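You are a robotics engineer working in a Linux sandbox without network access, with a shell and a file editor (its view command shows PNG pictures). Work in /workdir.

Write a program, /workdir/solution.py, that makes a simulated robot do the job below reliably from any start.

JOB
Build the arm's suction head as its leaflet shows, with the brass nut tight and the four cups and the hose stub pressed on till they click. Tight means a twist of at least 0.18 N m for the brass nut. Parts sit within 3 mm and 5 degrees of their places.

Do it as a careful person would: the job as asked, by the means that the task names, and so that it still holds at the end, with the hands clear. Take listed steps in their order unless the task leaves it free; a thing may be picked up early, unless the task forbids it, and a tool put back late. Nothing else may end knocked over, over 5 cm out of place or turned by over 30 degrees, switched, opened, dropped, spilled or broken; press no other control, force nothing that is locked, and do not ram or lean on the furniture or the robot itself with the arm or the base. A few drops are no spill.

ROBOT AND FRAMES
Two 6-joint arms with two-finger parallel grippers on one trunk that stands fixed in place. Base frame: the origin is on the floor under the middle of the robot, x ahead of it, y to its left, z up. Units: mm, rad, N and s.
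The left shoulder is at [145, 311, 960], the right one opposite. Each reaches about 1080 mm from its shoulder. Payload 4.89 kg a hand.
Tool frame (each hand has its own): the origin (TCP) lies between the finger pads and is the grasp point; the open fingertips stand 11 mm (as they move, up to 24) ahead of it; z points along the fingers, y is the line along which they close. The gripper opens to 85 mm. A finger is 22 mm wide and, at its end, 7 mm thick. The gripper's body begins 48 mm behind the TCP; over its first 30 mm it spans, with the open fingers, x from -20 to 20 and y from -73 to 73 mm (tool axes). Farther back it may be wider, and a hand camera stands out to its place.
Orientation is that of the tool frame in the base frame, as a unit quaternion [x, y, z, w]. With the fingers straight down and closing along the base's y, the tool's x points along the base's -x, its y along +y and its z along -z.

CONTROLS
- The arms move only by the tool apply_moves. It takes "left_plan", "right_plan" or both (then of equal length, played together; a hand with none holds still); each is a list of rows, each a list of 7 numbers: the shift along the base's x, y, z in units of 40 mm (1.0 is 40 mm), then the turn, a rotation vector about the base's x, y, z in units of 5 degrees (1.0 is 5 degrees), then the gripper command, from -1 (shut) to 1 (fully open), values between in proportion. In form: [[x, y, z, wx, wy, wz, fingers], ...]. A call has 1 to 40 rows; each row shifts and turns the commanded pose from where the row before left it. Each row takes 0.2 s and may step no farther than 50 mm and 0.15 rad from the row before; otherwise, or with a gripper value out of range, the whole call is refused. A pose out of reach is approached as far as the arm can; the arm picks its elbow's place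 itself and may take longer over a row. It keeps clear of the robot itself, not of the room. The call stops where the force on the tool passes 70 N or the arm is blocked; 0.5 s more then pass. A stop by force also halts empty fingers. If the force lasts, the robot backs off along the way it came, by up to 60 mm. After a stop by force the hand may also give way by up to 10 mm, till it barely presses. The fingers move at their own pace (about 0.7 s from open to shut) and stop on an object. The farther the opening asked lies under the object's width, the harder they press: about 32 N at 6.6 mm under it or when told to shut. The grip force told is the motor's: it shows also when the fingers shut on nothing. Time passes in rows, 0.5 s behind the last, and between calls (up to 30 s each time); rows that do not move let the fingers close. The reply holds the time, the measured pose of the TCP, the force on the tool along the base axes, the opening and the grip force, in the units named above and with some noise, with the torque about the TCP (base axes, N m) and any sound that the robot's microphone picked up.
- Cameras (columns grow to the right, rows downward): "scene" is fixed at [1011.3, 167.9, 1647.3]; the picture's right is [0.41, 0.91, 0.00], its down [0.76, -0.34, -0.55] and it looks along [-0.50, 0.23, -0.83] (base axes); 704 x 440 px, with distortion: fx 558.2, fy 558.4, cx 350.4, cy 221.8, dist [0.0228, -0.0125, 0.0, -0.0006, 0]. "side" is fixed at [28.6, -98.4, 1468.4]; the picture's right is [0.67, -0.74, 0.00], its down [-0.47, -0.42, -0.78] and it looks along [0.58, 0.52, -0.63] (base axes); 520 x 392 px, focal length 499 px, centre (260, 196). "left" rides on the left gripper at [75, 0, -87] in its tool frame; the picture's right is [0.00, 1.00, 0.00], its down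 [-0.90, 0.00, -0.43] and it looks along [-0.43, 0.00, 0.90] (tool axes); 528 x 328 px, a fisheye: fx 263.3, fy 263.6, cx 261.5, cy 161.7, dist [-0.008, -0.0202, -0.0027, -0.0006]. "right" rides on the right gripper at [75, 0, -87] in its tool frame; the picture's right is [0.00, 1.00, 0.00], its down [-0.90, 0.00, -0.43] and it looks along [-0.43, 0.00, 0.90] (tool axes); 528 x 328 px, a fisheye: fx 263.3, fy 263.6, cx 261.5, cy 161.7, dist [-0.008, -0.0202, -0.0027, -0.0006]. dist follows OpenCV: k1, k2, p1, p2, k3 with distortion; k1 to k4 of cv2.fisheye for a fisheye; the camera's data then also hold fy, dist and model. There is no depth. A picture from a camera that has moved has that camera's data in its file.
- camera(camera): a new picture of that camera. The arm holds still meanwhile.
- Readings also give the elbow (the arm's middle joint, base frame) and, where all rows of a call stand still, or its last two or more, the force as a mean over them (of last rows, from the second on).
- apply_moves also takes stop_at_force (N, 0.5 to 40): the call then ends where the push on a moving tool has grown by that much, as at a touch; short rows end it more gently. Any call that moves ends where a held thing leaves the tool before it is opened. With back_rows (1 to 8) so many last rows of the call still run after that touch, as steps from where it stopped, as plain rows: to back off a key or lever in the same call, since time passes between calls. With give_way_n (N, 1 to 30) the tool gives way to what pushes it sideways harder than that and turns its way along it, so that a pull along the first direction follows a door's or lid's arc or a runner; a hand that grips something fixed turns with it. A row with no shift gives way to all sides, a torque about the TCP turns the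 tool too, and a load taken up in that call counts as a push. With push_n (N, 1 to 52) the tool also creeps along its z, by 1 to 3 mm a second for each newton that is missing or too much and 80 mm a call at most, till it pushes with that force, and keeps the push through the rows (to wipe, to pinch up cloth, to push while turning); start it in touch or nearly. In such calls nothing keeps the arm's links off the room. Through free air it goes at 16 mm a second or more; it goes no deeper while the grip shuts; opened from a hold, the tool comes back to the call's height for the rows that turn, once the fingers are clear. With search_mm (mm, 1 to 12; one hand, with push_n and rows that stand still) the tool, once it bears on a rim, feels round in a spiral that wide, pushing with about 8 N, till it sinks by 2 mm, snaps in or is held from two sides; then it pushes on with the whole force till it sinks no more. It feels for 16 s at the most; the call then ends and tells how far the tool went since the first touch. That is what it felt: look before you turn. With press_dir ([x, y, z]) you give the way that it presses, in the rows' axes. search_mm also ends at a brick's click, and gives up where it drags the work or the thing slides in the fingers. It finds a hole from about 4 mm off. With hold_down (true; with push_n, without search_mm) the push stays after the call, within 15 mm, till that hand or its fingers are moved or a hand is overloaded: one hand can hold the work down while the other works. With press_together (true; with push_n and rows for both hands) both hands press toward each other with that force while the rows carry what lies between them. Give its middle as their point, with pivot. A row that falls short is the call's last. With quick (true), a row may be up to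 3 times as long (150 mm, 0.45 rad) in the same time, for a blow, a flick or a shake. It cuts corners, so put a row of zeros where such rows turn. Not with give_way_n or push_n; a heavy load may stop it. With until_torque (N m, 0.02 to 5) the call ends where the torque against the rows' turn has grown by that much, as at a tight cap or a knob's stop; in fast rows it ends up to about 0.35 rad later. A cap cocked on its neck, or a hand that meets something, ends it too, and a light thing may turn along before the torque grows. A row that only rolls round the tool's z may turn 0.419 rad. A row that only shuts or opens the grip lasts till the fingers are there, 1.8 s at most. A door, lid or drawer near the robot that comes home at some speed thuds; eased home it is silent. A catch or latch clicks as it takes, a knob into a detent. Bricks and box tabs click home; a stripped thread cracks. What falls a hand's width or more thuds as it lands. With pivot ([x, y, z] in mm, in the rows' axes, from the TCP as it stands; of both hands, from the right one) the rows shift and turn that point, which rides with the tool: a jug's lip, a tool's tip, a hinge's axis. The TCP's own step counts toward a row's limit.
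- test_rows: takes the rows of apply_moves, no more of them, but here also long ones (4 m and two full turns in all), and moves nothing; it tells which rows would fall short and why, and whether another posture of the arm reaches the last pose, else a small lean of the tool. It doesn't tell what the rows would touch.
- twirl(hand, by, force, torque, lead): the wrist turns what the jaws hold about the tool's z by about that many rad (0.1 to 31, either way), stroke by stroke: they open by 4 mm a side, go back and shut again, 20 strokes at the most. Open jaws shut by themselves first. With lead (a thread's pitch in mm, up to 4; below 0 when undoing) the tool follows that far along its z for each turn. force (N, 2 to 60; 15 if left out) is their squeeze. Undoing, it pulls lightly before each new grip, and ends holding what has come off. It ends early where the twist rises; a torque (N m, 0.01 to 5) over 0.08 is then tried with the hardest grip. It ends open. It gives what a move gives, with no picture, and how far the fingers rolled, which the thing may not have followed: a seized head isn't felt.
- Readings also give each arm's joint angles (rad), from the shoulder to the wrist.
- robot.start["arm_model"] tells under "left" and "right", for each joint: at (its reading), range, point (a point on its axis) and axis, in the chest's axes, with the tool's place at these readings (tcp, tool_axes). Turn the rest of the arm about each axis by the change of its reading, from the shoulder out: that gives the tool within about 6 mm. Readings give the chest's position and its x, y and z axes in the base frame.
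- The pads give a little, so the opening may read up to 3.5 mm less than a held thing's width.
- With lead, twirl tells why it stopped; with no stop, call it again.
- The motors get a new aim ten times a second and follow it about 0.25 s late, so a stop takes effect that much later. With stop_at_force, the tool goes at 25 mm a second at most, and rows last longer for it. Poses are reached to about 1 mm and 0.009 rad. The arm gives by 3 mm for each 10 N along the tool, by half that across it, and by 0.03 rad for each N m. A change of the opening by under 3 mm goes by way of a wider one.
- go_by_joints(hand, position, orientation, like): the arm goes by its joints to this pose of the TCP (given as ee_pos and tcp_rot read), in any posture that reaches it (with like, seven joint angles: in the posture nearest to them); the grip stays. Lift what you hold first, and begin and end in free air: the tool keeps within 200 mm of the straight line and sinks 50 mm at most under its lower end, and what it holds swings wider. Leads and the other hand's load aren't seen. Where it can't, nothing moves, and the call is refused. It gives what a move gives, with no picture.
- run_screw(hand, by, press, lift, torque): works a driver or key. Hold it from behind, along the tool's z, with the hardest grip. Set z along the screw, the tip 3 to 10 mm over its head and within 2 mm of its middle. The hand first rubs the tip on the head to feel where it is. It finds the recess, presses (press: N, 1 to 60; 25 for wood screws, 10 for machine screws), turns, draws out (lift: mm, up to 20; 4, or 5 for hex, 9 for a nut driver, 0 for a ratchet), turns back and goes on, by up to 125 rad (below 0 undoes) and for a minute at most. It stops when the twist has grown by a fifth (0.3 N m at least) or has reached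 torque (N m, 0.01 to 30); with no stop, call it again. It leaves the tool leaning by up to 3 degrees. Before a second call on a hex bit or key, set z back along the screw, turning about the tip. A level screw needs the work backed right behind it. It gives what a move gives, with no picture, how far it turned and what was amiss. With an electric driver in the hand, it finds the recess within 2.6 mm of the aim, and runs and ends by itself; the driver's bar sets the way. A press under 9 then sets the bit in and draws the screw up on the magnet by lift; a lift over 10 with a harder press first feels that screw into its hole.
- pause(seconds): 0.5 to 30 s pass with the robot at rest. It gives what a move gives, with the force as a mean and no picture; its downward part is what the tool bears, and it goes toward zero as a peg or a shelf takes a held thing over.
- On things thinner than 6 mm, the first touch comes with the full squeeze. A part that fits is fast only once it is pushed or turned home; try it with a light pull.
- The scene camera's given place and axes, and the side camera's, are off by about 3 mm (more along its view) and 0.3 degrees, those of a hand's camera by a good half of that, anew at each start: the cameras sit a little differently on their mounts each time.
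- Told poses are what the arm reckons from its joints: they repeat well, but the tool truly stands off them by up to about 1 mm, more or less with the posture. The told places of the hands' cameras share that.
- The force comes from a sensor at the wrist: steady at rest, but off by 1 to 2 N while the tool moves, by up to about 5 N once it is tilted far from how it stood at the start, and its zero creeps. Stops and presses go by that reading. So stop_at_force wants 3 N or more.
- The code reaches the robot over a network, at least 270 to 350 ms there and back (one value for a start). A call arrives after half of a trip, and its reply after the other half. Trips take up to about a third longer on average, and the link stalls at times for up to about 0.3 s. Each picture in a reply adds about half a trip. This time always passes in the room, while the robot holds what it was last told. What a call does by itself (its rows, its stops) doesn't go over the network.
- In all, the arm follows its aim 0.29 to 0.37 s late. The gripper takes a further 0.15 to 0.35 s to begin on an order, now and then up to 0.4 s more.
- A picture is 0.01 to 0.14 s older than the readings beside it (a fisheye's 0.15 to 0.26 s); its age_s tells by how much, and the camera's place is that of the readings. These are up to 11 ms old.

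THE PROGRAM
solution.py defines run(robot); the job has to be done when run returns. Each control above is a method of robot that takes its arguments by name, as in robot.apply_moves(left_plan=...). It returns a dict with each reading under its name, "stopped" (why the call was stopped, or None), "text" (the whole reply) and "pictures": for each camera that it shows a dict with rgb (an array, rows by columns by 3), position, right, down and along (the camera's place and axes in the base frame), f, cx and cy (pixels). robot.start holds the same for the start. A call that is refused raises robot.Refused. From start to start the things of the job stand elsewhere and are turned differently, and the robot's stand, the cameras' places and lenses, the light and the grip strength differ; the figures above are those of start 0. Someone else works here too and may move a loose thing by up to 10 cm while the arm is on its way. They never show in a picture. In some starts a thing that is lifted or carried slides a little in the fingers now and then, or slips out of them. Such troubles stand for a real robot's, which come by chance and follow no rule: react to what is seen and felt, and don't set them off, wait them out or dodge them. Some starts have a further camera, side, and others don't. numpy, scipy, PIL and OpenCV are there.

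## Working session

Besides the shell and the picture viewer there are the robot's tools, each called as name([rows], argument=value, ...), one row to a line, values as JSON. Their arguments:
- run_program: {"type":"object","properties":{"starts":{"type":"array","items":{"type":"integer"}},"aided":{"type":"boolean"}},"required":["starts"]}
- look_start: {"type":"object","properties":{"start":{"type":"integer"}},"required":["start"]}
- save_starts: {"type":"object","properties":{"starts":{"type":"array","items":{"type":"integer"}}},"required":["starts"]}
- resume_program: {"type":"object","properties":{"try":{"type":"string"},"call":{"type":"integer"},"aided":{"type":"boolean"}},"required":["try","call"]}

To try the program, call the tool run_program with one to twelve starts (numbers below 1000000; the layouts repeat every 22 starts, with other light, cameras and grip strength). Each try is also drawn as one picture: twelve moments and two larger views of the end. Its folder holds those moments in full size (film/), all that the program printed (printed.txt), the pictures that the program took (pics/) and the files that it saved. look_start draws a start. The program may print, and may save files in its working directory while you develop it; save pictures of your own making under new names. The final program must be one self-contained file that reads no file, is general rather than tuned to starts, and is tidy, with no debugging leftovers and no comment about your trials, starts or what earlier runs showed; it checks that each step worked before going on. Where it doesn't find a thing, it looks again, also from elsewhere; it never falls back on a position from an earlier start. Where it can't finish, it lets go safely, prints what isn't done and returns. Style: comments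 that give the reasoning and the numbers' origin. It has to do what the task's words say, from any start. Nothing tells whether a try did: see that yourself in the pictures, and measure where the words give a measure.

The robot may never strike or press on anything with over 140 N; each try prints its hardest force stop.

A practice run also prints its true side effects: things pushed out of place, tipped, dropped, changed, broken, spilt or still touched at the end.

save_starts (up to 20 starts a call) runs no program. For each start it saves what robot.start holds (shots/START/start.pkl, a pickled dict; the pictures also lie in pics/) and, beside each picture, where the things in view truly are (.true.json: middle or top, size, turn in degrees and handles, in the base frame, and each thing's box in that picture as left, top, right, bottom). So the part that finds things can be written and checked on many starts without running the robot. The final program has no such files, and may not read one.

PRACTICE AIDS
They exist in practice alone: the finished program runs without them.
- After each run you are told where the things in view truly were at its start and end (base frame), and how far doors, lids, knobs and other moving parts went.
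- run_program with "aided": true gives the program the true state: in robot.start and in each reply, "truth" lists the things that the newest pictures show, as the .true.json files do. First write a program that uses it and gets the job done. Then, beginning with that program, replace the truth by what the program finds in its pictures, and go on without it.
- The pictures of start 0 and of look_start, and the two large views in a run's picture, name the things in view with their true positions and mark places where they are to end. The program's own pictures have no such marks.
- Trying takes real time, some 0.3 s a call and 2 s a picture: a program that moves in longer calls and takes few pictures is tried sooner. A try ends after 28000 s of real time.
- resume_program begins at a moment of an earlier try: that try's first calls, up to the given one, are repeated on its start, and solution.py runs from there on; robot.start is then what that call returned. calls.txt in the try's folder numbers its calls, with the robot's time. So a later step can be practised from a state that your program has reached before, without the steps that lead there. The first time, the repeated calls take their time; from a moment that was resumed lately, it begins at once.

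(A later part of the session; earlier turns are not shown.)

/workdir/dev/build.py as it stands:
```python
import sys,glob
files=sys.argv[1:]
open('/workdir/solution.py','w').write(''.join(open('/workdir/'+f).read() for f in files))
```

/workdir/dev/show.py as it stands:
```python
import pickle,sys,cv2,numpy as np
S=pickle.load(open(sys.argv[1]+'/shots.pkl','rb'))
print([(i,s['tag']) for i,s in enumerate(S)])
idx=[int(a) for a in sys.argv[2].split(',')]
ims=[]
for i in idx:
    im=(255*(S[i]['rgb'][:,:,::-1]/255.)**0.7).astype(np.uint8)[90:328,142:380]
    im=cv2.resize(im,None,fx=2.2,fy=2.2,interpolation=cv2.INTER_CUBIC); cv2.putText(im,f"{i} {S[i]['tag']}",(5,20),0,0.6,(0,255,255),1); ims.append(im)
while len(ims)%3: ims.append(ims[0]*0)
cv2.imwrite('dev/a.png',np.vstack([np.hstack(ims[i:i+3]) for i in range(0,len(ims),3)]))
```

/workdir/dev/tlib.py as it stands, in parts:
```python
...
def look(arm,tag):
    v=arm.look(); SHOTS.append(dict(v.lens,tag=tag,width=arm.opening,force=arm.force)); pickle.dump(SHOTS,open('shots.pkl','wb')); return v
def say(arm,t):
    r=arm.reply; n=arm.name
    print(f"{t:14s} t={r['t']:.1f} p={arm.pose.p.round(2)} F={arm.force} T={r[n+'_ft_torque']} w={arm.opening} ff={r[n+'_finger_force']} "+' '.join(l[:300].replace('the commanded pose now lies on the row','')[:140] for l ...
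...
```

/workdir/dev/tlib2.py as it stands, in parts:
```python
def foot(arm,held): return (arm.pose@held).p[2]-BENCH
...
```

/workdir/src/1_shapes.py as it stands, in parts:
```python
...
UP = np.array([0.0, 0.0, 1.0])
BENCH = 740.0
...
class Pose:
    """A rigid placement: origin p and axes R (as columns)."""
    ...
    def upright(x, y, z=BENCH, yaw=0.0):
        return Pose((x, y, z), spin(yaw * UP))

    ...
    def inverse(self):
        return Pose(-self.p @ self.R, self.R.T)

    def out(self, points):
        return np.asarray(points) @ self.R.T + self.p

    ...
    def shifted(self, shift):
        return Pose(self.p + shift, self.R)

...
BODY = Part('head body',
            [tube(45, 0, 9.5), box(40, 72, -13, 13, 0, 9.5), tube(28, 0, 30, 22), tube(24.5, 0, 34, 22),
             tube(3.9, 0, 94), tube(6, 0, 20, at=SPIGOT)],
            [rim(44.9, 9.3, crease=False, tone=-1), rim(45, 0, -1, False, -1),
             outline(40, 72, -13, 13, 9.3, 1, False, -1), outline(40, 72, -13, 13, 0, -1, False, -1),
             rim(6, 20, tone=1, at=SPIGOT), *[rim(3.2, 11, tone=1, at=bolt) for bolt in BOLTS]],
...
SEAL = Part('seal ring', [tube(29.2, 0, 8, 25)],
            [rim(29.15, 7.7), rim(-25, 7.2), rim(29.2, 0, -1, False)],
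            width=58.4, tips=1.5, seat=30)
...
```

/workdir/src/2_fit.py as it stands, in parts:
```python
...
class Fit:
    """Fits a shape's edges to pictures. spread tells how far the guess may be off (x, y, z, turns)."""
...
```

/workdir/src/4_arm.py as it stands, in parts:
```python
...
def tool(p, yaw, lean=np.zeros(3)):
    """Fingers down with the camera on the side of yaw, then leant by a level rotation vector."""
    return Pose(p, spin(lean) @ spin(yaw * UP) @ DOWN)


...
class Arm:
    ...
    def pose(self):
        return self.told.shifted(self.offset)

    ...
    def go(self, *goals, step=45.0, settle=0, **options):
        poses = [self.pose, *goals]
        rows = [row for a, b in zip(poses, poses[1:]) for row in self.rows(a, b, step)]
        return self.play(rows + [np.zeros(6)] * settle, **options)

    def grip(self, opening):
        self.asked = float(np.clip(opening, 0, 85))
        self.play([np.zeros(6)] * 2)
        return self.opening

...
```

View /workdir/dev/a.png

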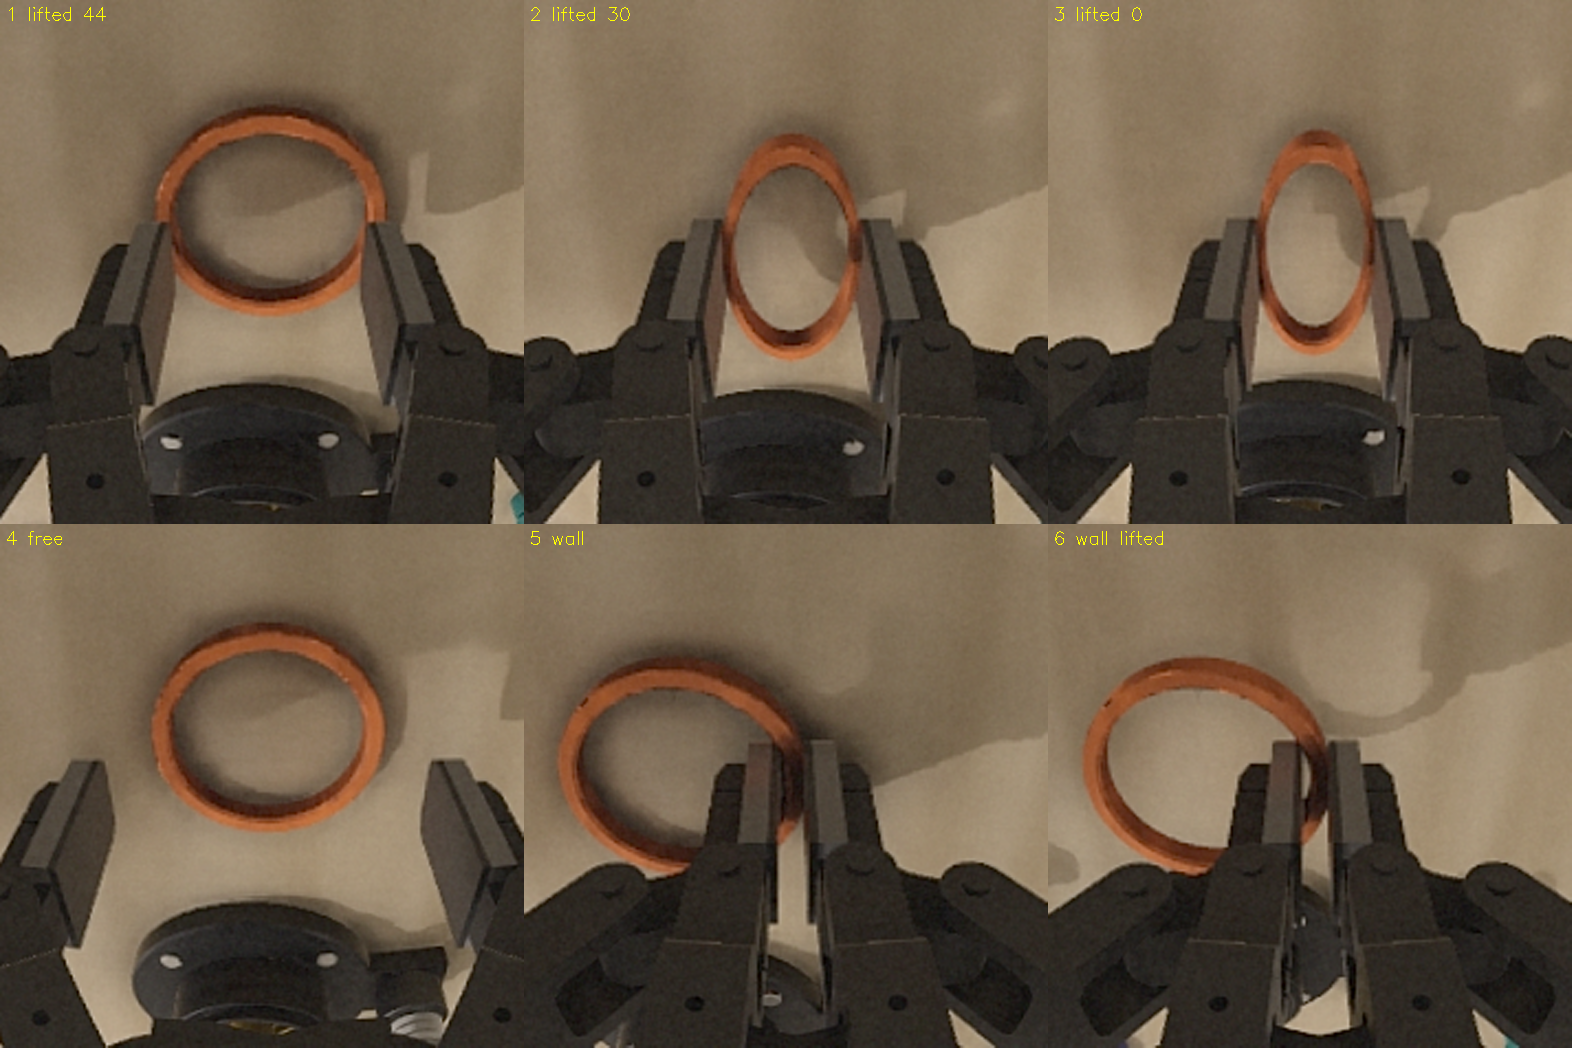

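```bash
cd /workdir; cat > dev/test4.py <<'E'
def run(robot):
    arm=Arm(robot,'left'); arm.asked=57; arm.mount=np.array([-0.9956,-2.2265,-1.6042,-.0018,.0017,-.003])
    body=Pose.upright(525.25,447.3,yaw=np.radians(92.2))
    v=look(arm,'x'); p=np.array([414.93,452.69,0])
    arm.go(tool(p+[0,0,BENCH+2+24],np.pi)); arm.grip(0); say(arm,'grip')
    v=look(arm,'grip'); held=v.tool.inverse()@Pose.upright(*p[:2]); print(held.p)
    yaw=body.yaw
    arm.go(Pose((*arm.pose.p[:2],BENCH+135),arm.pose.R),tool((*body.p[:2],BENCH+135),yaw))
    for off in ((0,0),(1.0,0),(0,1.5)):
        arm.go(tool((*body.p[:2],BENCH+42+held.p[2]),yaw),settle=2); say(arm,'over'); v=look(arm,'over')
        b=Fit([v],BODY,body); print(b)
        hp=arm.pose@held; d=b.pose.p-hp.p+[*off,0]; d[2]=-3; print(d)
        arm.go(arm.pose.shifted(d)); 
        arm.go(arm.pose.shifted(-10*UP),step=4,stop_at_force=4); say(arm,'down'); print(foot(arm,held),(arm.pose@held).p); look(arm,'down')
        arm.grip(70); say(arm,'open'); v=look(arm,'open'); f=Fit([v],SEAL,body@Pose((0,0,31)),spread=np.array([2,2,3,.1,.1,.01])); print(f)
        arm.go(tool((*f.pose.p[:2],BENCH+34.8+24),yaw)); arm.grip(0); say(arm,'regrip'); v=look(arm,'regrip'); held=v.tool.inverse()@f.pose; print(held.p)
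E
python dev/build.py src/1_shapes.py src/2_fit.py src/4_arm.py dev/tlib.py dev/tlib2.py dev/test4.py
```

```text
(no output)
```

resume_program(try="010_start0", call=65)

```text
start 0: the program ran to its end; ended at 155 s after 35 calls; force stops 0; side effects: head fan is still touched; head seal is still touched; picture: runs/015_start0/film.png
truly, at the start (base frame, mm): head body middle [522.0, 460.0, 787.0], turned 92.0 degrees; impeller middle [703.0, 461.0, 754.0], turned 33.0 degrees; pleated filter middle [791.0, 464.0, 752.0], turned -141.0 degrees; seal ring middle [413.0, 452.0, 744.0], turned 1.0 degrees; filter cover middle [685.0, 586.0, 754.0], turned 51.0 degrees; nozzle cross middle [316.0, 596.0, 750.0], turned -95.0 degrees; light ring middle [629.0, 352.0, 745.0], turned 165.0 degrees; brass nut middle [787.0, 375.0, 747.0], turned 80.0 degrees; suction cup middle [495.0, 351.0, 754.0], turned 9.0 degrees; suction cup middle [324.0, 381.0, 754.0], turned -80.0 degrees; suction cup middle [758.0, 593.0, 754.0], turned -58.0 degrees; suction cup middle [576.0, 577.0, 754.0], turned -73.0 degrees; hose stub middle [796.0, 663.0, 764.0], turned -29.0 degrees
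truly, at the end (base frame, mm): head body middle [522.0, 455.0, 787.0], turned 83.0 degrees; impeller middle [521.0, 442.0, 764.0], turned 17.0 degrees; pleated filter middle [791.0, 464.0, 752.0], turned -141.0 degrees; seal ring middle [500.0, 440.0, 783.0], turned -79.0 degrees; filter cover middle [685.0, 586.0, 754.0], turned 51.0 degrees; nozzle cross middle [316.0, 596.0, 750.0], turned -95.0 degrees; light ring middle [629.0, 352.0, 745.0], turned 165.0 degrees; brass nut middle [787.0, 375.0, 747.0], turned 80.0 degrees; suction cup middle [495.0, 351.0, 754.0], turned 9.0 degrees; suction cup middle [324.0, 381.0, 754.0], turned -80.0 degrees; suction cup middle [758.0, 593.0, 754.0], turned -58.0 degrees; suction cup middle [576.0, 577.0, 754.0], turned -73.0 degrees; hose stub middle [528.0, 500.0, 774.0], turned -126.0 degrees; yellow heat sink middle [862.0, 448.0, 748.0], turned 0.0 degrees; red heat sink middle [862.0, 520.0, 748.0], turned 0.0 degrees; purple heat sink middle [862.0, 592.0, 748.0], turned 0.0 degrees
92  0.103144   26.21650141]
over           t=120.1 p=[524.64 446.52 809.72] F=[-0.6  0.2  2.8] T=[-0.07, -0.07, 0.01] w=7.6 ff=32.3 
[525.04 447.29 740.  ] yaw 93.1 tilt 0.0 share 0.45/109 err [0.14 0.23 0.  ]
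[ 0.163857    0.53032644 -3.        ]
down           t=123.2 p=[524.96 446.81 809.73] F=[ 0.3 -0.4  0.7] T=[0.03, -0.04, -0.03] w=7.6 ff=31.7 stopped in row 2 (left hand): the force on the tool changed by as much as was asked; 's line, as far along as the tool got
43.51529244963001 [525.01820642 446.92491261 783.51529245]
open           t=125.9 p=[525.25 447.27 809.57] F=[0.1 0.1 0.4] T=[0.0, 0.02, 0.0] w=70.0 ff=0.0 
[521.6  447.51 770.59] yaw 92.2 tilt 3.1 share 0.59/164 err [0.13 0.38 0.57]
regrip         t=130.5 p=[521.16 447.4  798.74] F=[ 0.3 -0.3  0.2] T=[0.02, 0.06, -0.01] w=14.8 ff=31.8 
[ 0.06341651  0.43512191 28.07533476]
over           t=132.7 p=[525.79 447.46 808.57] F=[ 0.1  0.3 -3.6] T=[-0.08, 0.04, -0.01] w=14.8 ff=31.5 
[528.71 445.51 740.  ] yaw 92.2 tilt 0.0 share 0.34/105 err [0.29 0.24 0.  ]
[ 3.62051486 -2.12368876 -3.        ]
down           t=135.8 p=[528.5  445.17 806.06] F=[ 0.1 -0.6 -1.4] T=[0.07, 0.03, 0.0] w=14.8 ff=32.2 stopped in row 2 (left hand): the force on the tool changed by as much as was asked; 's line, as far along as the tool got
37.981242666475396 [528.93302425 445.32648016 777.98124267]
open           t=138.5 p=[528.95 444.7  806.72] F=[ 0.2 -0.2  0.7] T=[0.01, 0.01, 0.0] w=70.3 ff=0.0 
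[526.35 448.73 768.21] yaw 92.1 tilt 4.7 share 0.42/161 err [0.11 0.4  0.58]
regrip         t=142.6 p=[526.95 448.73 798.79] F=[ 0.4 -0.6  0.9] T=[0.08, 0.15, 0.0] w=14.8 ff=31.7 
[ 0.33010414 -0.11083131 30.43505496]
over           t=144.8 p=[524.71 447.86 812.45] F=[-0.8 -0.1  0.6] T=[-0.05, 0.0, 0.01] w=7.6 ff=32.1 
[525.29 444.55 740.  ] yaw 92.2 tilt 0.0 share 0.39/108 err [0.17 0.24 0.  ]
[ 0.54279413 -1.93783181 -3.        ]
down           t=147.8 p=[525.54 446.62 812.58] F=[0.2 0.4 0.5] T=[-0.01, 0.04, -0.01] w=7.6 ff=31.2 stopped in row 2 (left hand): the force on the tool changed by as much as was asked; 's line, as far along as the tool got
42.14497420937107 [525.58375694 447.11870017 782.14497421]
open           t=150.7 p=[525.59 445.38 812.75] F=[ 0.2  0.1 -0.2] T=[-0.01, 0.02, -0.01] w=70.0 ff=0.2 
[522.51 446.44 772.4 ] yaw 92.2 tilt 1.2 share 0.37/164 err [0.16 0.54 0.78]
regrip         t=154.7 p=[522.62 446.75 798.58] F=[1.  0.  0.6] T=[0.03, 0.1, -0.01] w=15.1 ff=32.2 
[ 0.0808655  -0.24331212 26.18398428]
```

```bash
cd /workdir; d=$(ls -d runs/* | tail -1); python dev/show.py $d 3,4,5,7,8,12
```

```text
[(0, 'x'), (1, 'grip'), (2, 'over'), (3, 'down'), (4, 'open'), (5, 'regrip'), (6, 'over'), (7, 'down'), (8, 'open'), (9, 'regrip'), (10, 'over'), (11, 'down'), (12, 'open'), (13, 'regrip')]
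```

View /workdir/dev/a.png

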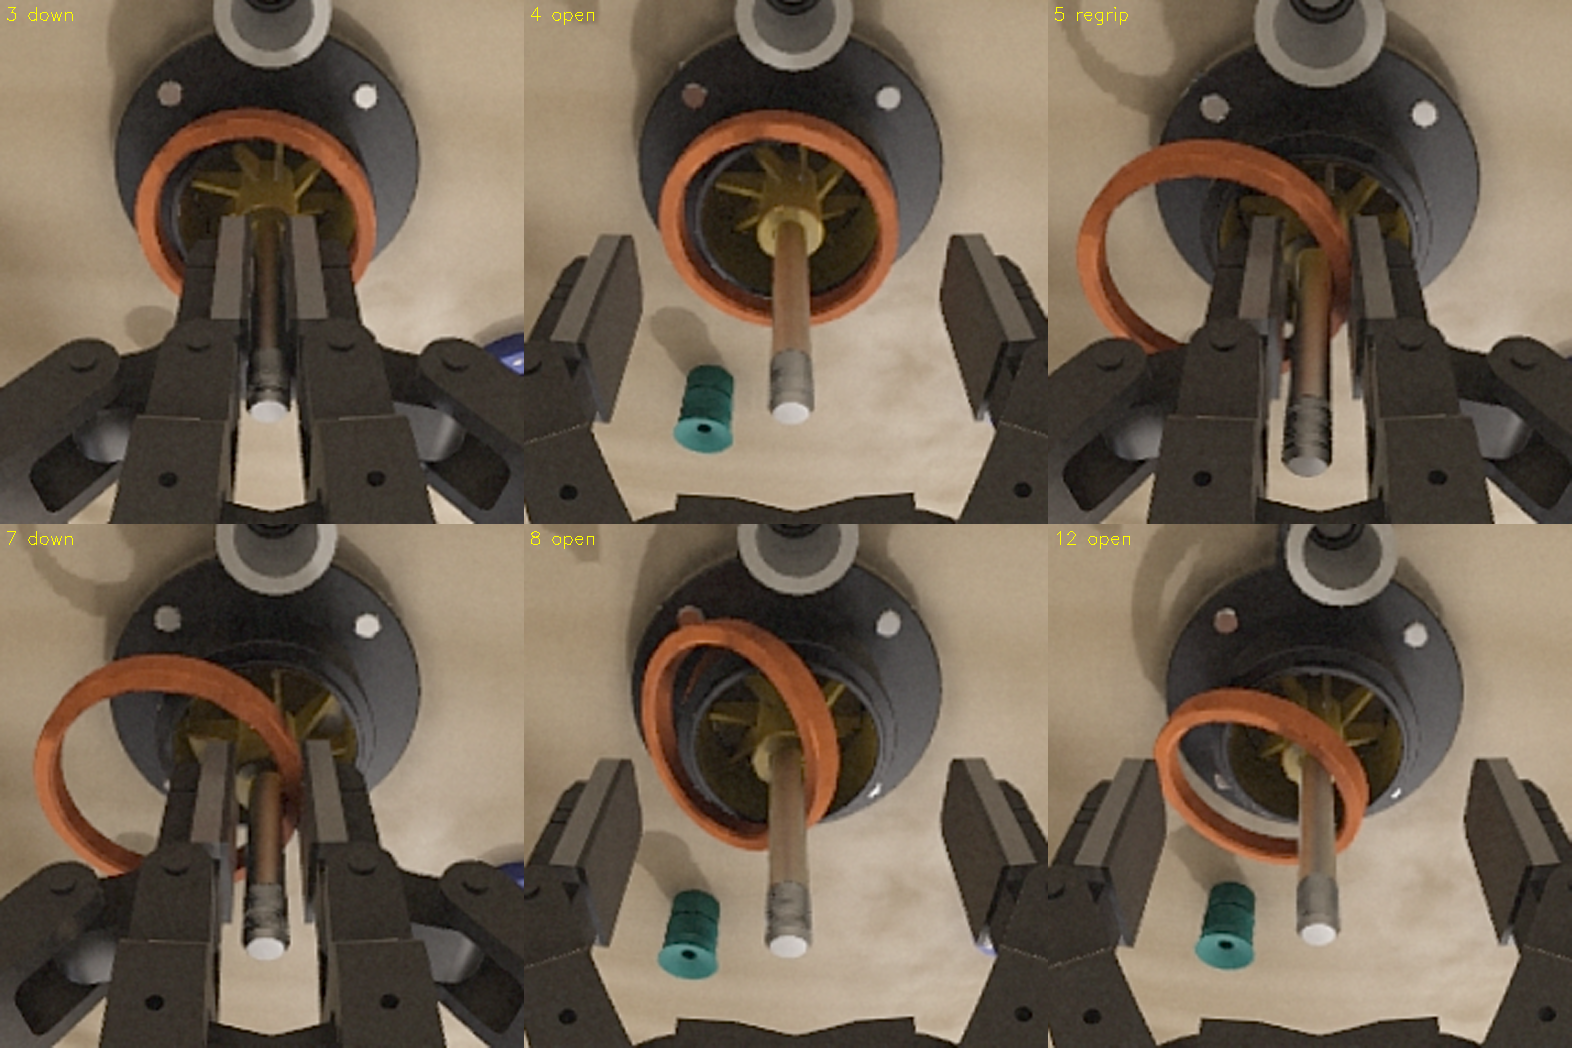

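```bash
cd /workdir; head -4 runs/015_start0/printed.txt;  python dev/show.py runs/015_start0 1,2,6
```

```text
grip           t=114.0 p=[415.05 452.5  766.47] F=[-1.  -0.6 -0.1] T=[0.07, -0.11, -0.03] w=27.1 ff=31.5 
[ 0.14562292  0.103144   26.21650141]
over           t=120.1 p=[524.64 446.52 809.72] F=[-0.6  0.2  2.8] T=[-0.07, -0.07, 0.01] w=7.6 ff=32.3 
[525.04 447.29 740.  ] yaw 93.1 tilt 0.0 share 0.45/109 err [0.14 0.23 0.  ]
[(0, 'x'), (1, 'grip'), (2, 'over'), (3, 'down'), (4, 'open'), (5, 'regrip'), (6, 'over'), (7, 'down'), (8, 'open'), (9, 'regrip'), (10, 'over'), (11, 'down'), (12, 'open'), (13, 'regrip')]
```

View /workdir/dev/a.png

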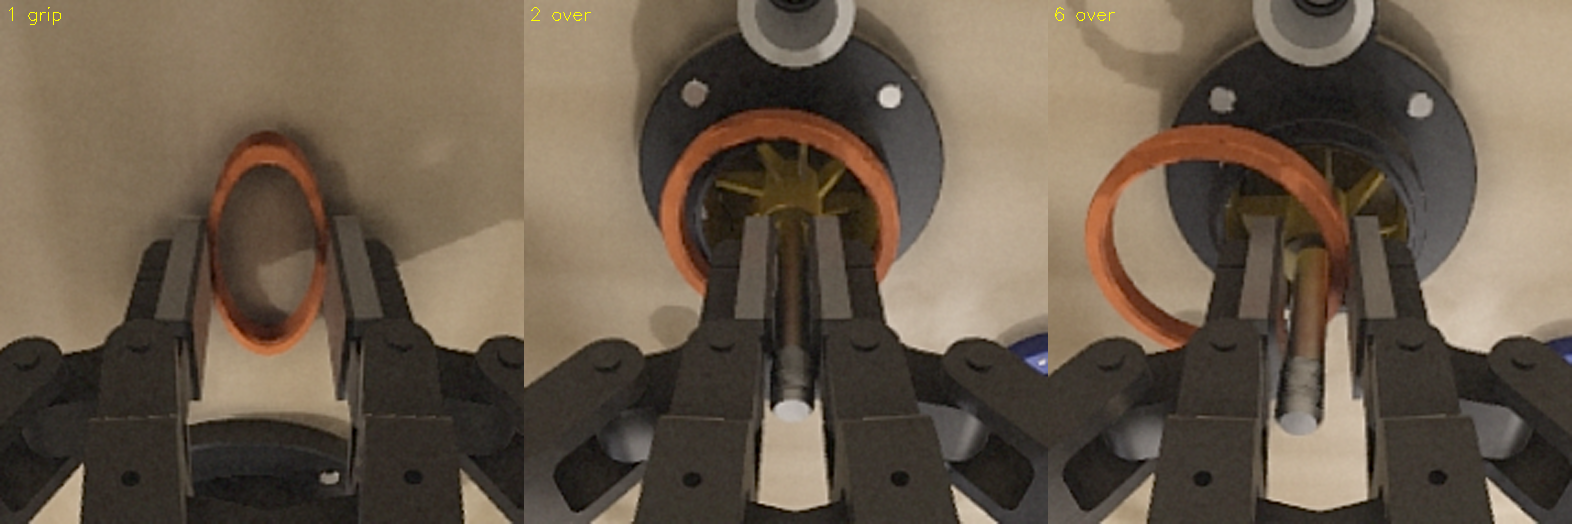

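```bash
cd /workdir; cat > dev/test4.py <<'E'
def run(robot):
    arm=Arm(robot,'left'); arm.asked=57; arm.mount=np.array([-0.9956,-2.2265,-1.6042,-.0018,.0017,-.003])
    body=Pose.upright(525.25,447.3,yaw=np.radians(92.2))
    v=look(arm,'x'); p=np.array([414.93,452.69,0])
    arm.go(tool(p+[0,0,BENCH+1.2+24],np.pi)); arm.grip(0); say(arm,'grip')
    held=arm.pose.inverse()@Pose.upright(*p[:2]); print(held.p)
    yaw=body.yaw
    arm.go(Pose((*arm.pose.p[:2],BENCH+135),arm.pose.R),tool((*body.p[:2],BENCH+135),yaw)); say(arm,'above'); look(arm,'above')
    for z in (90,70,55,45,40):
        arm.go(tool((*body.p[:2],BENCH+z+held.p[2]),yaw),step=10); say(arm,f'z {z}')
        if z in (70,45,40): v=look(arm,f'z {z}')
        if arm.opening<20: return
    arm.go(arm.pose.shifted(-10*UP),step=4,stop_at_force=4); say(arm,'down'); print(foot(arm,held),(arm.pose@held).p); look(arm,'down')
    arm.grip(70); say(arm,'open'); v=look(arm,'open'); f=Fit([v],SEAL,body@Pose((0,0,31)),spread=np.array([2,2,3,.1,.1,.01])); print(f)
E
python dev/build.py src/1_shapes.py src/2_fit.py src/4_arm.py dev/tlib.py dev/tlib2.py dev/test4.py
```

```text
(no output)
```

resume_program(try="010_start0", call=65)

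```text
start 0: the program ran to its end; ended at 121 s after 6 calls; force stops 0; side effects: head body is still touched; picture: runs/016_start0/film.png
truly, at the start (base frame, mm): head body middle [522.0, 460.0, 787.0], turned 92.0 degrees; impeller middle [703.0, 461.0, 754.0], turned 33.0 degrees; pleated filter middle [791.0, 464.0, 752.0], turned -141.0 degrees; seal ring middle [413.0, 452.0, 744.0], turned 1.0 degrees; filter cover middle [685.0, 586.0, 754.0], turned 51.0 degrees; nozzle cross middle [316.0, 596.0, 750.0], turned -95.0 degrees; light ring middle [629.0, 352.0, 745.0], turned 165.0 degrees; brass nut middle [787.0, 375.0, 747.0], turned 80.0 degrees; suction cup middle [495.0, 351.0, 754.0], turned 9.0 degrees; suction cup middle [324.0, 381.0, 754.0], turned -80.0 degrees; suction cup middle [758.0, 593.0, 754.0], turned -58.0 degrees; suction cup middle [576.0, 577.0, 754.0], turned -73.0 degrees; hose stub middle [796.0, 663.0, 764.0], turned -29.0 degrees
truly, at the end (base frame, mm): head body middle [524.0, 461.0, 787.0], turned 92.0 degrees; impeller middle [524.0, 447.0, 764.0], turned 21.0 degrees; pleated filter middle [791.0, 464.0, 752.0], turned -141.0 degrees; seal ring middle [538.0, 453.0, 772.0], turned -70.0 degrees; filter cover middle [685.0, 586.0, 754.0], turned 51.0 degrees; nozzle cross middle [316.0, 596.0, 750.0], turned -95.0 degrees; light ring middle [629.0, 352.0, 745.0], turned 165.0 degrees; brass nut middle [787.0, 375.0, 747.0], turned 80.0 degrees; suction cup middle [495.0, 351.0, 754.0], turned 9.0 degrees; suction cup middle [324.0, 381.0, 754.0], turned -80.0 degrees; suction cup middle [758.0, 593.0, 754.0], turned -58.0 degrees; suction cup middle [576.0, 577.0, 754.0], turned -73.0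 degrees; hose stub middle [522.0, 505.0, 774.0], turned -117.0 degrees; yellow heat sink middle [862.0, 448.0, 748.0], turned 0.0 degrees; red heat sink middle [862.0, 520.0, 748.0], turned 0.0 degrees; purple heat sink middle [862.0, 592.0, 748.0], turned 0.0 degrees
grip           t=114.2 p=[415.25 452.5  765.77] F=[-0.1 -0.3  4. ] T=[0.02, 0.06, 0.0] w=27.1 ff=31.2 
[ 0.21152541  0.2407302  25.7687054 ]
above          t=118.0 p=[525.35 448.   874.47] F=[-0.2  0.1  0.4] T=[-0.02, -0.04, 0.01] w=27.1 ff=31.2 
z 90           t=120.8 p=[524.82 446.84 855.33] F=[ 0.7 -0.3 -0.2] T=[0.02, -0.04, -0.01] w=7.6 ff=29.3 stopped in row 2 (left hand): the held thing left the tool; the commanded pose is now the measured one
```

```bash
cd /workdir; d=$(ls -d runs/* | tail -1); python dev/show.py $d 1,2,3,4,5,6 || python dev/show.py $d 1,2
```

```text
[(0, 'x'), (1, 'above')]
[(0, 'x'), (1, 'above')]Traceback (most recent call last):
  File "/workdir/dev/show.py", line 7, in <module>
    im=(255*(S[i]['rgb'][:,:,::-1]/255.)**0.7).astype(np.uint8)[90:328,142:380]
             ~^^^
IndexError: list index out of range
Traceback (most recent call last):
  File "/workdir/dev/show.py", line 7, in <module>
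    im=(255*(S[i]['rgb'][:,:,::-1]/255.)**0.7).astype(np.uint8)[90:328,142:380]
             ~^^^
IndexError: list index out of range
```

View /workdir/dev/a.png

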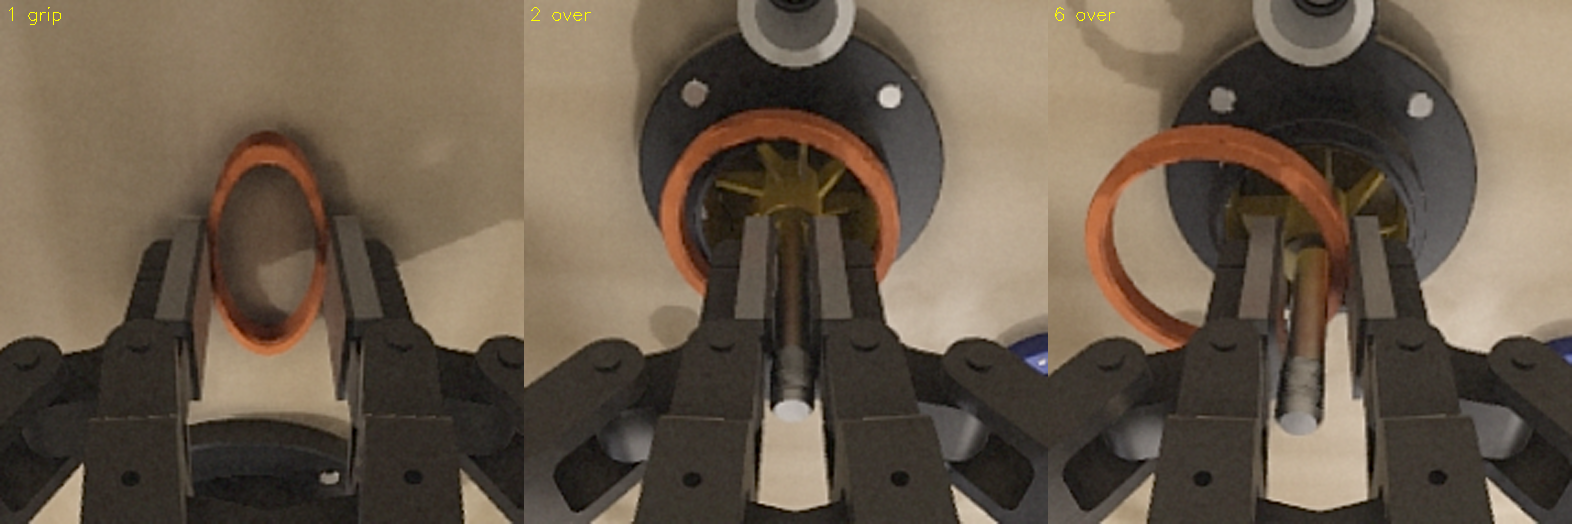

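```bash
cd /workdir; cat > dev/test4.py <<'E'
def run(robot):
    arm=Arm(robot,'left'); arm.asked=57; arm.mount=np.array([-0.9956,-2.2265,-1.6042,-.0018,.0017,-.003])
    body=Pose.upright(525.25,447.3,yaw=np.radians(92.2))
    v=look(arm,'x'); p=np.array([414.93,452.69,0])
    arm.go(tool(p+[0,0,BENCH+1.2+24],np.pi)); arm.grip(0); say(arm,'grip')
    held=arm.pose.inverse()@Pose.upright(*p[:2]); print(held.p)
    yaw=body.yaw
    for z in (60,135,45,135):
        arm.go(Pose((*arm.pose.p[:2],BENCH+z),arm.pose.R)); say(arm,f'up {z}')
    arm.go(tool((*body.p[:2],BENCH+150),yaw)); say(arm,'above'); 
    for z in (110,102,98,95,92,89,86,70,55,45,40):
        arm.go(tool((*body.p[:2],BENCH+z+held.p[2]),yaw),step=10); say(arm,f'z {z}')
        if z in (102,95,89,45) or arm.opening<20: v=look(arm,f'z {z}')
        if arm.opening<20: return
    arm.go(arm.pose.shifted(-10*UP),step=4,stop_at_force=4); say(arm,'down'); print(foot(arm,held),(arm.pose@held).p); look(arm,'down')
    arm.grip(70); say(arm,'open'); v=look(arm,'open'); f=Fit([v],SEAL,body@Pose((0,0,31)),spread=np.array([2,2,3,.1,.1,.01])); print(f)
E
python dev/build.py src/1_shapes.py src/2_fit.py src/4_arm.py dev/tlib.py dev/tlib2.py dev/test4.py
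sed -i 's/^idx=.*/idx=[int(a) for a in sys.argv[2].split(",") if int(a)<len(S)]/' dev/show.py
```

```text
(no output)
```

resume_program(try="010_start0", call=65)

```text
start 0: the program ran to its end; ended at 133 s after 17 calls; force stops 0; side effects: head body is still touched; picture: runs/017_start0/film.png
truly, at the start (base frame, mm): head body middle [522.0, 460.0, 787.0], turned 92.0 degrees; impeller middle [703.0, 461.0, 754.0], turned 33.0 degrees; pleated filter middle [791.0, 464.0, 752.0], turned -141.0 degrees; seal ring middle [413.0, 452.0, 744.0], turned 1.0 degrees; filter cover middle [685.0, 586.0, 754.0], turned 51.0 degrees; nozzle cross middle [316.0, 596.0, 750.0], turned -95.0 degrees; light ring middle [629.0, 352.0, 745.0], turned 165.0 degrees; brass nut middle [787.0, 375.0, 747.0], turned 80.0 degrees; suction cup middle [495.0, 351.0, 754.0], turned 9.0 degrees; suction cup middle [324.0, 381.0, 754.0], turned -80.0 degrees; suction cup middle [758.0, 593.0, 754.0], turned -58.0 degrees; suction cup middle [576.0, 577.0, 754.0], turned -73.0 degrees; hose stub middle [796.0, 663.0, 764.0], turned -29.0 degrees
truly, at the end (base frame, mm): head body middle [524.0, 461.0, 787.0], turned 92.0 degrees; impeller middle [524.0, 448.0, 764.0], turned 22.0 degrees; pleated filter middle [791.0, 464.0, 752.0], turned -141.0 degrees; seal ring middle [538.0, 451.0, 771.0], turned -87.0 degrees; filter cover middle [685.0, 586.0, 754.0], turned 51.0 degrees; nozzle cross middle [316.0, 596.0, 750.0], turned -95.0 degrees; light ring middle [629.0, 352.0, 745.0], turned 165.0 degrees; brass nut middle [787.0, 375.0, 747.0], turned 80.0 degrees; suction cup middle [495.0, 351.0, 754.0], turned 9.0 degrees; suction cup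 middle [324.0, 381.0, 754.0], turned -80.0 degrees; suction cup middle [758.0, 593.0, 754.0], turned -58.0 degrees; suction cup middle [576.0, 577.0, 754.0], turned -73.0 degrees; hose stub middle [522.0, 506.0, 774.0], turned -117.0 degrees; yellow heat sink middle [862.0, 448.0, 748.0], turned 0.0 degrees; red heat sink middle [862.0, 520.0, 748.0], turned 0.0 degrees; purple heat sink middle [862.0, 592.0, 748.0], turned 0.0 degrees
grip           t=114.2 p=[415.25 452.5  765.77] F=[-0.1 -0.3  4. ] T=[0.02, 0.06, 0.0] w=27.1 ff=31.2 
[ 0.21152541  0.2407302  25.7687054 ]
up 60          t=115.4 p=[415.15 452.5  799.17] F=[-0.2 -0.3  0.1] T=[0.06, -0.05, 0.0] w=27.1 ff=31.7 
up 135         t=116.8 p=[415.15 453.2  874.37] F=[ 0.6  0.3 -0.1] T=[-0.03, 0.07, -0.01] w=27.1 ff=30.5 
up 45          t=118.3 p=[414.95 453.   786.07] F=[0.5 0.  0.7] T=[-0.02, 0.06, 0.0] w=27.1 ff=31.4 
up 135         t=119.7 p=[414.75 453.2  874.57] F=[-0.3  0.  -0.1] T=[0.0, -0.06, -0.03] w=27.1 ff=31.2 
above          t=122.9 p=[525.25 447.1  890.17] F=[-0.2 -0.4  0.2] T=[0.06, -0.03, 0.01] w=27.1 ff=31.2 
z 110          t=124.3 p=[524.95 447.7  876.07] F=[ 0.  -0.1  0.8] T=[0.01, -0.02, 0.01] w=27.1 ff=30.9 
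z 102          t=125.5 p=[525.45 447.3  867.47] F=[0.5 0.  0.4] T=[0.01, 0.08, 0.02] w=27.1 ff=31.2 
z 98           t=127.2 p=[525.49 447.51 863.89] F=[ 0.6 -0.2  0.4] T=[0.01, 0.08, 0.01] w=27.1 ff=31.0 
z 95           t=128.4 p=[525.19 446.61 860.29] F=[0.3 0.5 0.6] T=[-0.06, 0.04, -0.01] w=27.1 ff=31.7 
z 92           t=130.2 p=[525.12 447.68 857.83] F=[ 0.2 -0.2  0.4] T=[0.03, 0.02, 0.0] w=27.1 ff=31.8 
z 89           t=132.1 p=[525.32 447.48 854.83] F=[-0.1 -1.4 -0.1] T=[0.01, 0.07, 0.02] w=7.6 ff=31.4 stopped in row 1 (left hand): the held thing left the tool; the commanded pose is now the measured one
```

```bash
cd /workdir; d=$(ls -d runs/* | tail -1); python dev/show.py $d 1,2,3,4,5,6
```

```text
[(0, 'x'), (1, 'z 102'), (2, 'z 95'), (3, 'z 89')]
```

View /workdir/dev/a.png

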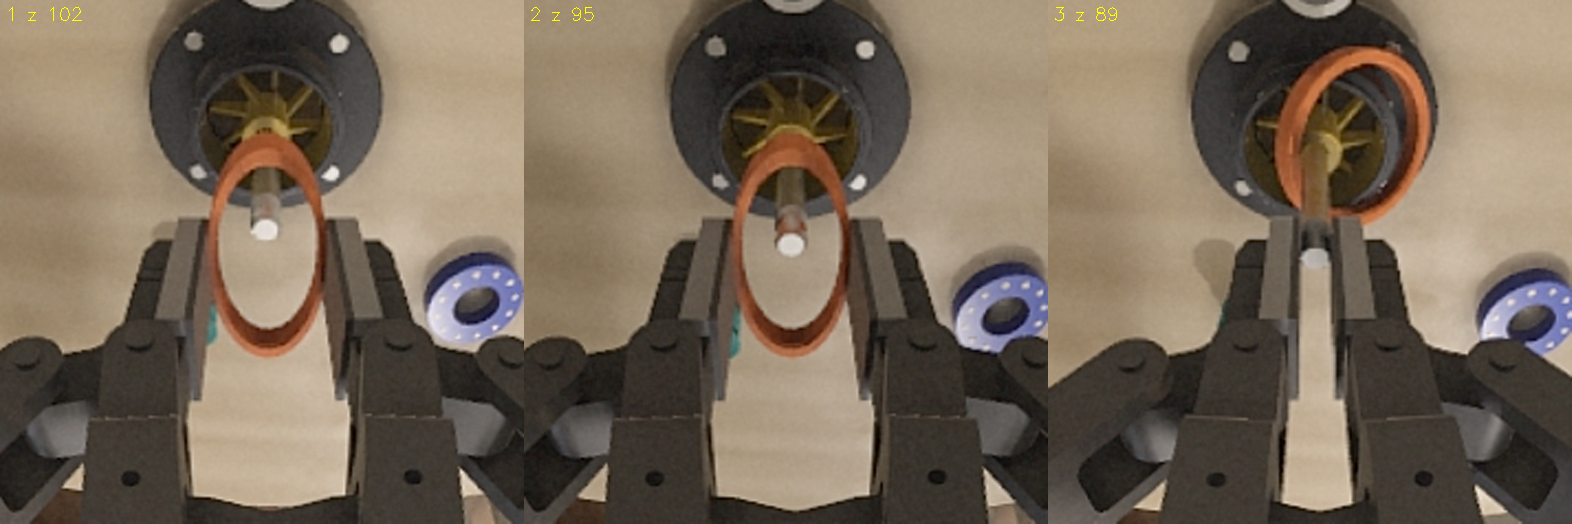

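```bash
cd /workdir; cat > dev/test4.py <<'E'
def run(robot):
    arm=Arm(robot,'left'); arm.asked=6.8; arm.mount=np.array([-0.9956,-2.2265,-1.6042,-.0018,.0017,-.003])
    body=Pose.upright(525.25,447.3,yaw=np.radians(92.2))
    arm.asked=62; arm.go(arm.pose.shifted(110*UP),settle=1); v=look(arm,'x'); arm.asked=6.8
    yaw=np.pi
    for deg in (0,15,25,35):
        lean=np.radians(deg)*np.array([0,1,0.])
        def at(z):
            t=tool((0,0,0),yaw,lean); return t.shifted(body.p+[0,-26,z]-t.out([0,0,24.3]))
        arm.go(at(100),at(62)); 
        arm.go(at(36+11*np.sin(np.radians(deg))),step=5,stop_at_force=3); say(arm,f'lean {deg}'); print('tip z',arm.pose.out([0,0,24.3])-body.p)
        look(arm,f'lean {deg}')
        arm.go(arm.pose.shifted(50*UP))
E
python dev/build.py src/1_shapes.py src/2_fit.py src/4_arm.py dev/tlib.py dev/tlib2.py dev/test4.py
```

```text
(no output)
```

resume_program(try="010_start0", call=65)

```text
start 0: the program ran to its end; ended at 134 s after 18 calls; force stops 0; side effects: none; picture: runs/018_start0/film.png
truly, at the start (base frame, mm): head body middle [522.0, 460.0, 787.0], turned 92.0 degrees; impeller middle [703.0, 461.0, 754.0], turned 33.0 degrees; pleated filter middle [791.0, 464.0, 752.0], turned -141.0 degrees; seal ring middle [413.0, 452.0, 744.0], turned 1.0 degrees; filter cover middle [685.0, 586.0, 754.0], turned 51.0 degrees; nozzle cross middle [316.0, 596.0, 750.0], turned -95.0 degrees; light ring middle [629.0, 352.0, 745.0], turned 165.0 degrees; brass nut middle [787.0, 375.0, 747.0], turned 80.0 degrees; suction cup middle [495.0, 351.0, 754.0], turned 9.0 degrees; suction cup middle [324.0, 381.0, 754.0], turned -80.0 degrees; suction cup middle [758.0, 593.0, 754.0], turned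 -58.0 degrees; suction cup middle [576.0, 577.0, 754.0], turned -73.0 degrees; hose stub middle [796.0, 663.0, 764.0], turned -29.0 degrees
truly, at the end (base frame, mm): head body middle [523.0, 461.0, 787.0], turned 92.0 degrees; impeller middle [524.0, 447.0, 764.0], turned 21.0 degrees; pleated filter middle [791.0, 464.0, 752.0], turned -141.0 degrees; seal ring middle [414.0, 454.0, 744.0], turned 1.0 degrees; filter cover middle [685.0, 586.0, 754.0], turned 51.0 degrees; nozzle cross middle [316.0, 596.0, 750.0], turned -95.0 degrees; light ring middle [629.0, 352.0, 745.0], turned 165.0 degrees; brass nut middle [787.0, 375.0, 747.0], turned 80.0 degrees; suction cup middle [495.0, 351.0, 754.0], turned 9.0 degrees; suction cup middle [324.0, 381.0, 754.0], turned -80.0 degrees; suction cup middle [758.0, 593.0, 754.0], turned -58.0 degrees; suction cup middle [576.0, 577.0, 754.0], turned -73.0 degrees; hose stub middle [522.0, 505.0, 774.0], turned -117.0 degrees; yellow heat sink middle [862.0, 448.0, 748.0], turned 0.0 degrees; red heat sink middle [862.0, 520.0, 748.0], turned 0.0 degrees; purple heat sink middle [862.0, 592.0, 748.0], turned 0.0 degrees
lean 0         t=115.2 p=[524.73 421.51 818.45] F=[0.1 0.1 1.3] T=[-0.01, -0.03, 0.0] w=7.2 ff=0.0 stopped in row 4 (left hand): the force on the tool changed by as much as was asked; 's line, as far along as the tool got
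tip z [ -0.52460005 -25.7850832   54.15134869]
lean 15        t=120.7 p=[532.18 421.37 812.28] F=[ 0.1 -1.1  1. ] T=[0.17, -0.03, -0.03] w=7.2 ff=0.0 stopped in row 5 (left hand): the force on the tool changed by as much as was asked; 's line, as far along as the tool got
tip z [  0.61827405 -25.89811692  48.81969958]
lean 25        t=126.2 p=[535.36 421.19 802.41] F=[-0.3 -1.5  1.6] T=[0.22, -0.15, -0.08] w=7.2 ff=0.0 
tip z [ -0.18169438 -26.15977342  40.39584975]
lean 35        t=131.6 p=[540.   421.53 802.38] F=[-0.2 -1.7  1.8] T=[0.22, -0.19, -0.13] w=7.2 ff=0.0 
tip z [  0.80832218 -25.82948256  42.48506083]
```

```bash
cd /workdir; d=$(ls -d runs/* | tail -1); python dev/show.py $d 1,2,3,4,5,6
```

```text
[(0, 'x'), (1, 'lean 0'), (2, 'lean 15'), (3, 'lean 25'), (4, 'lean 35')]
```

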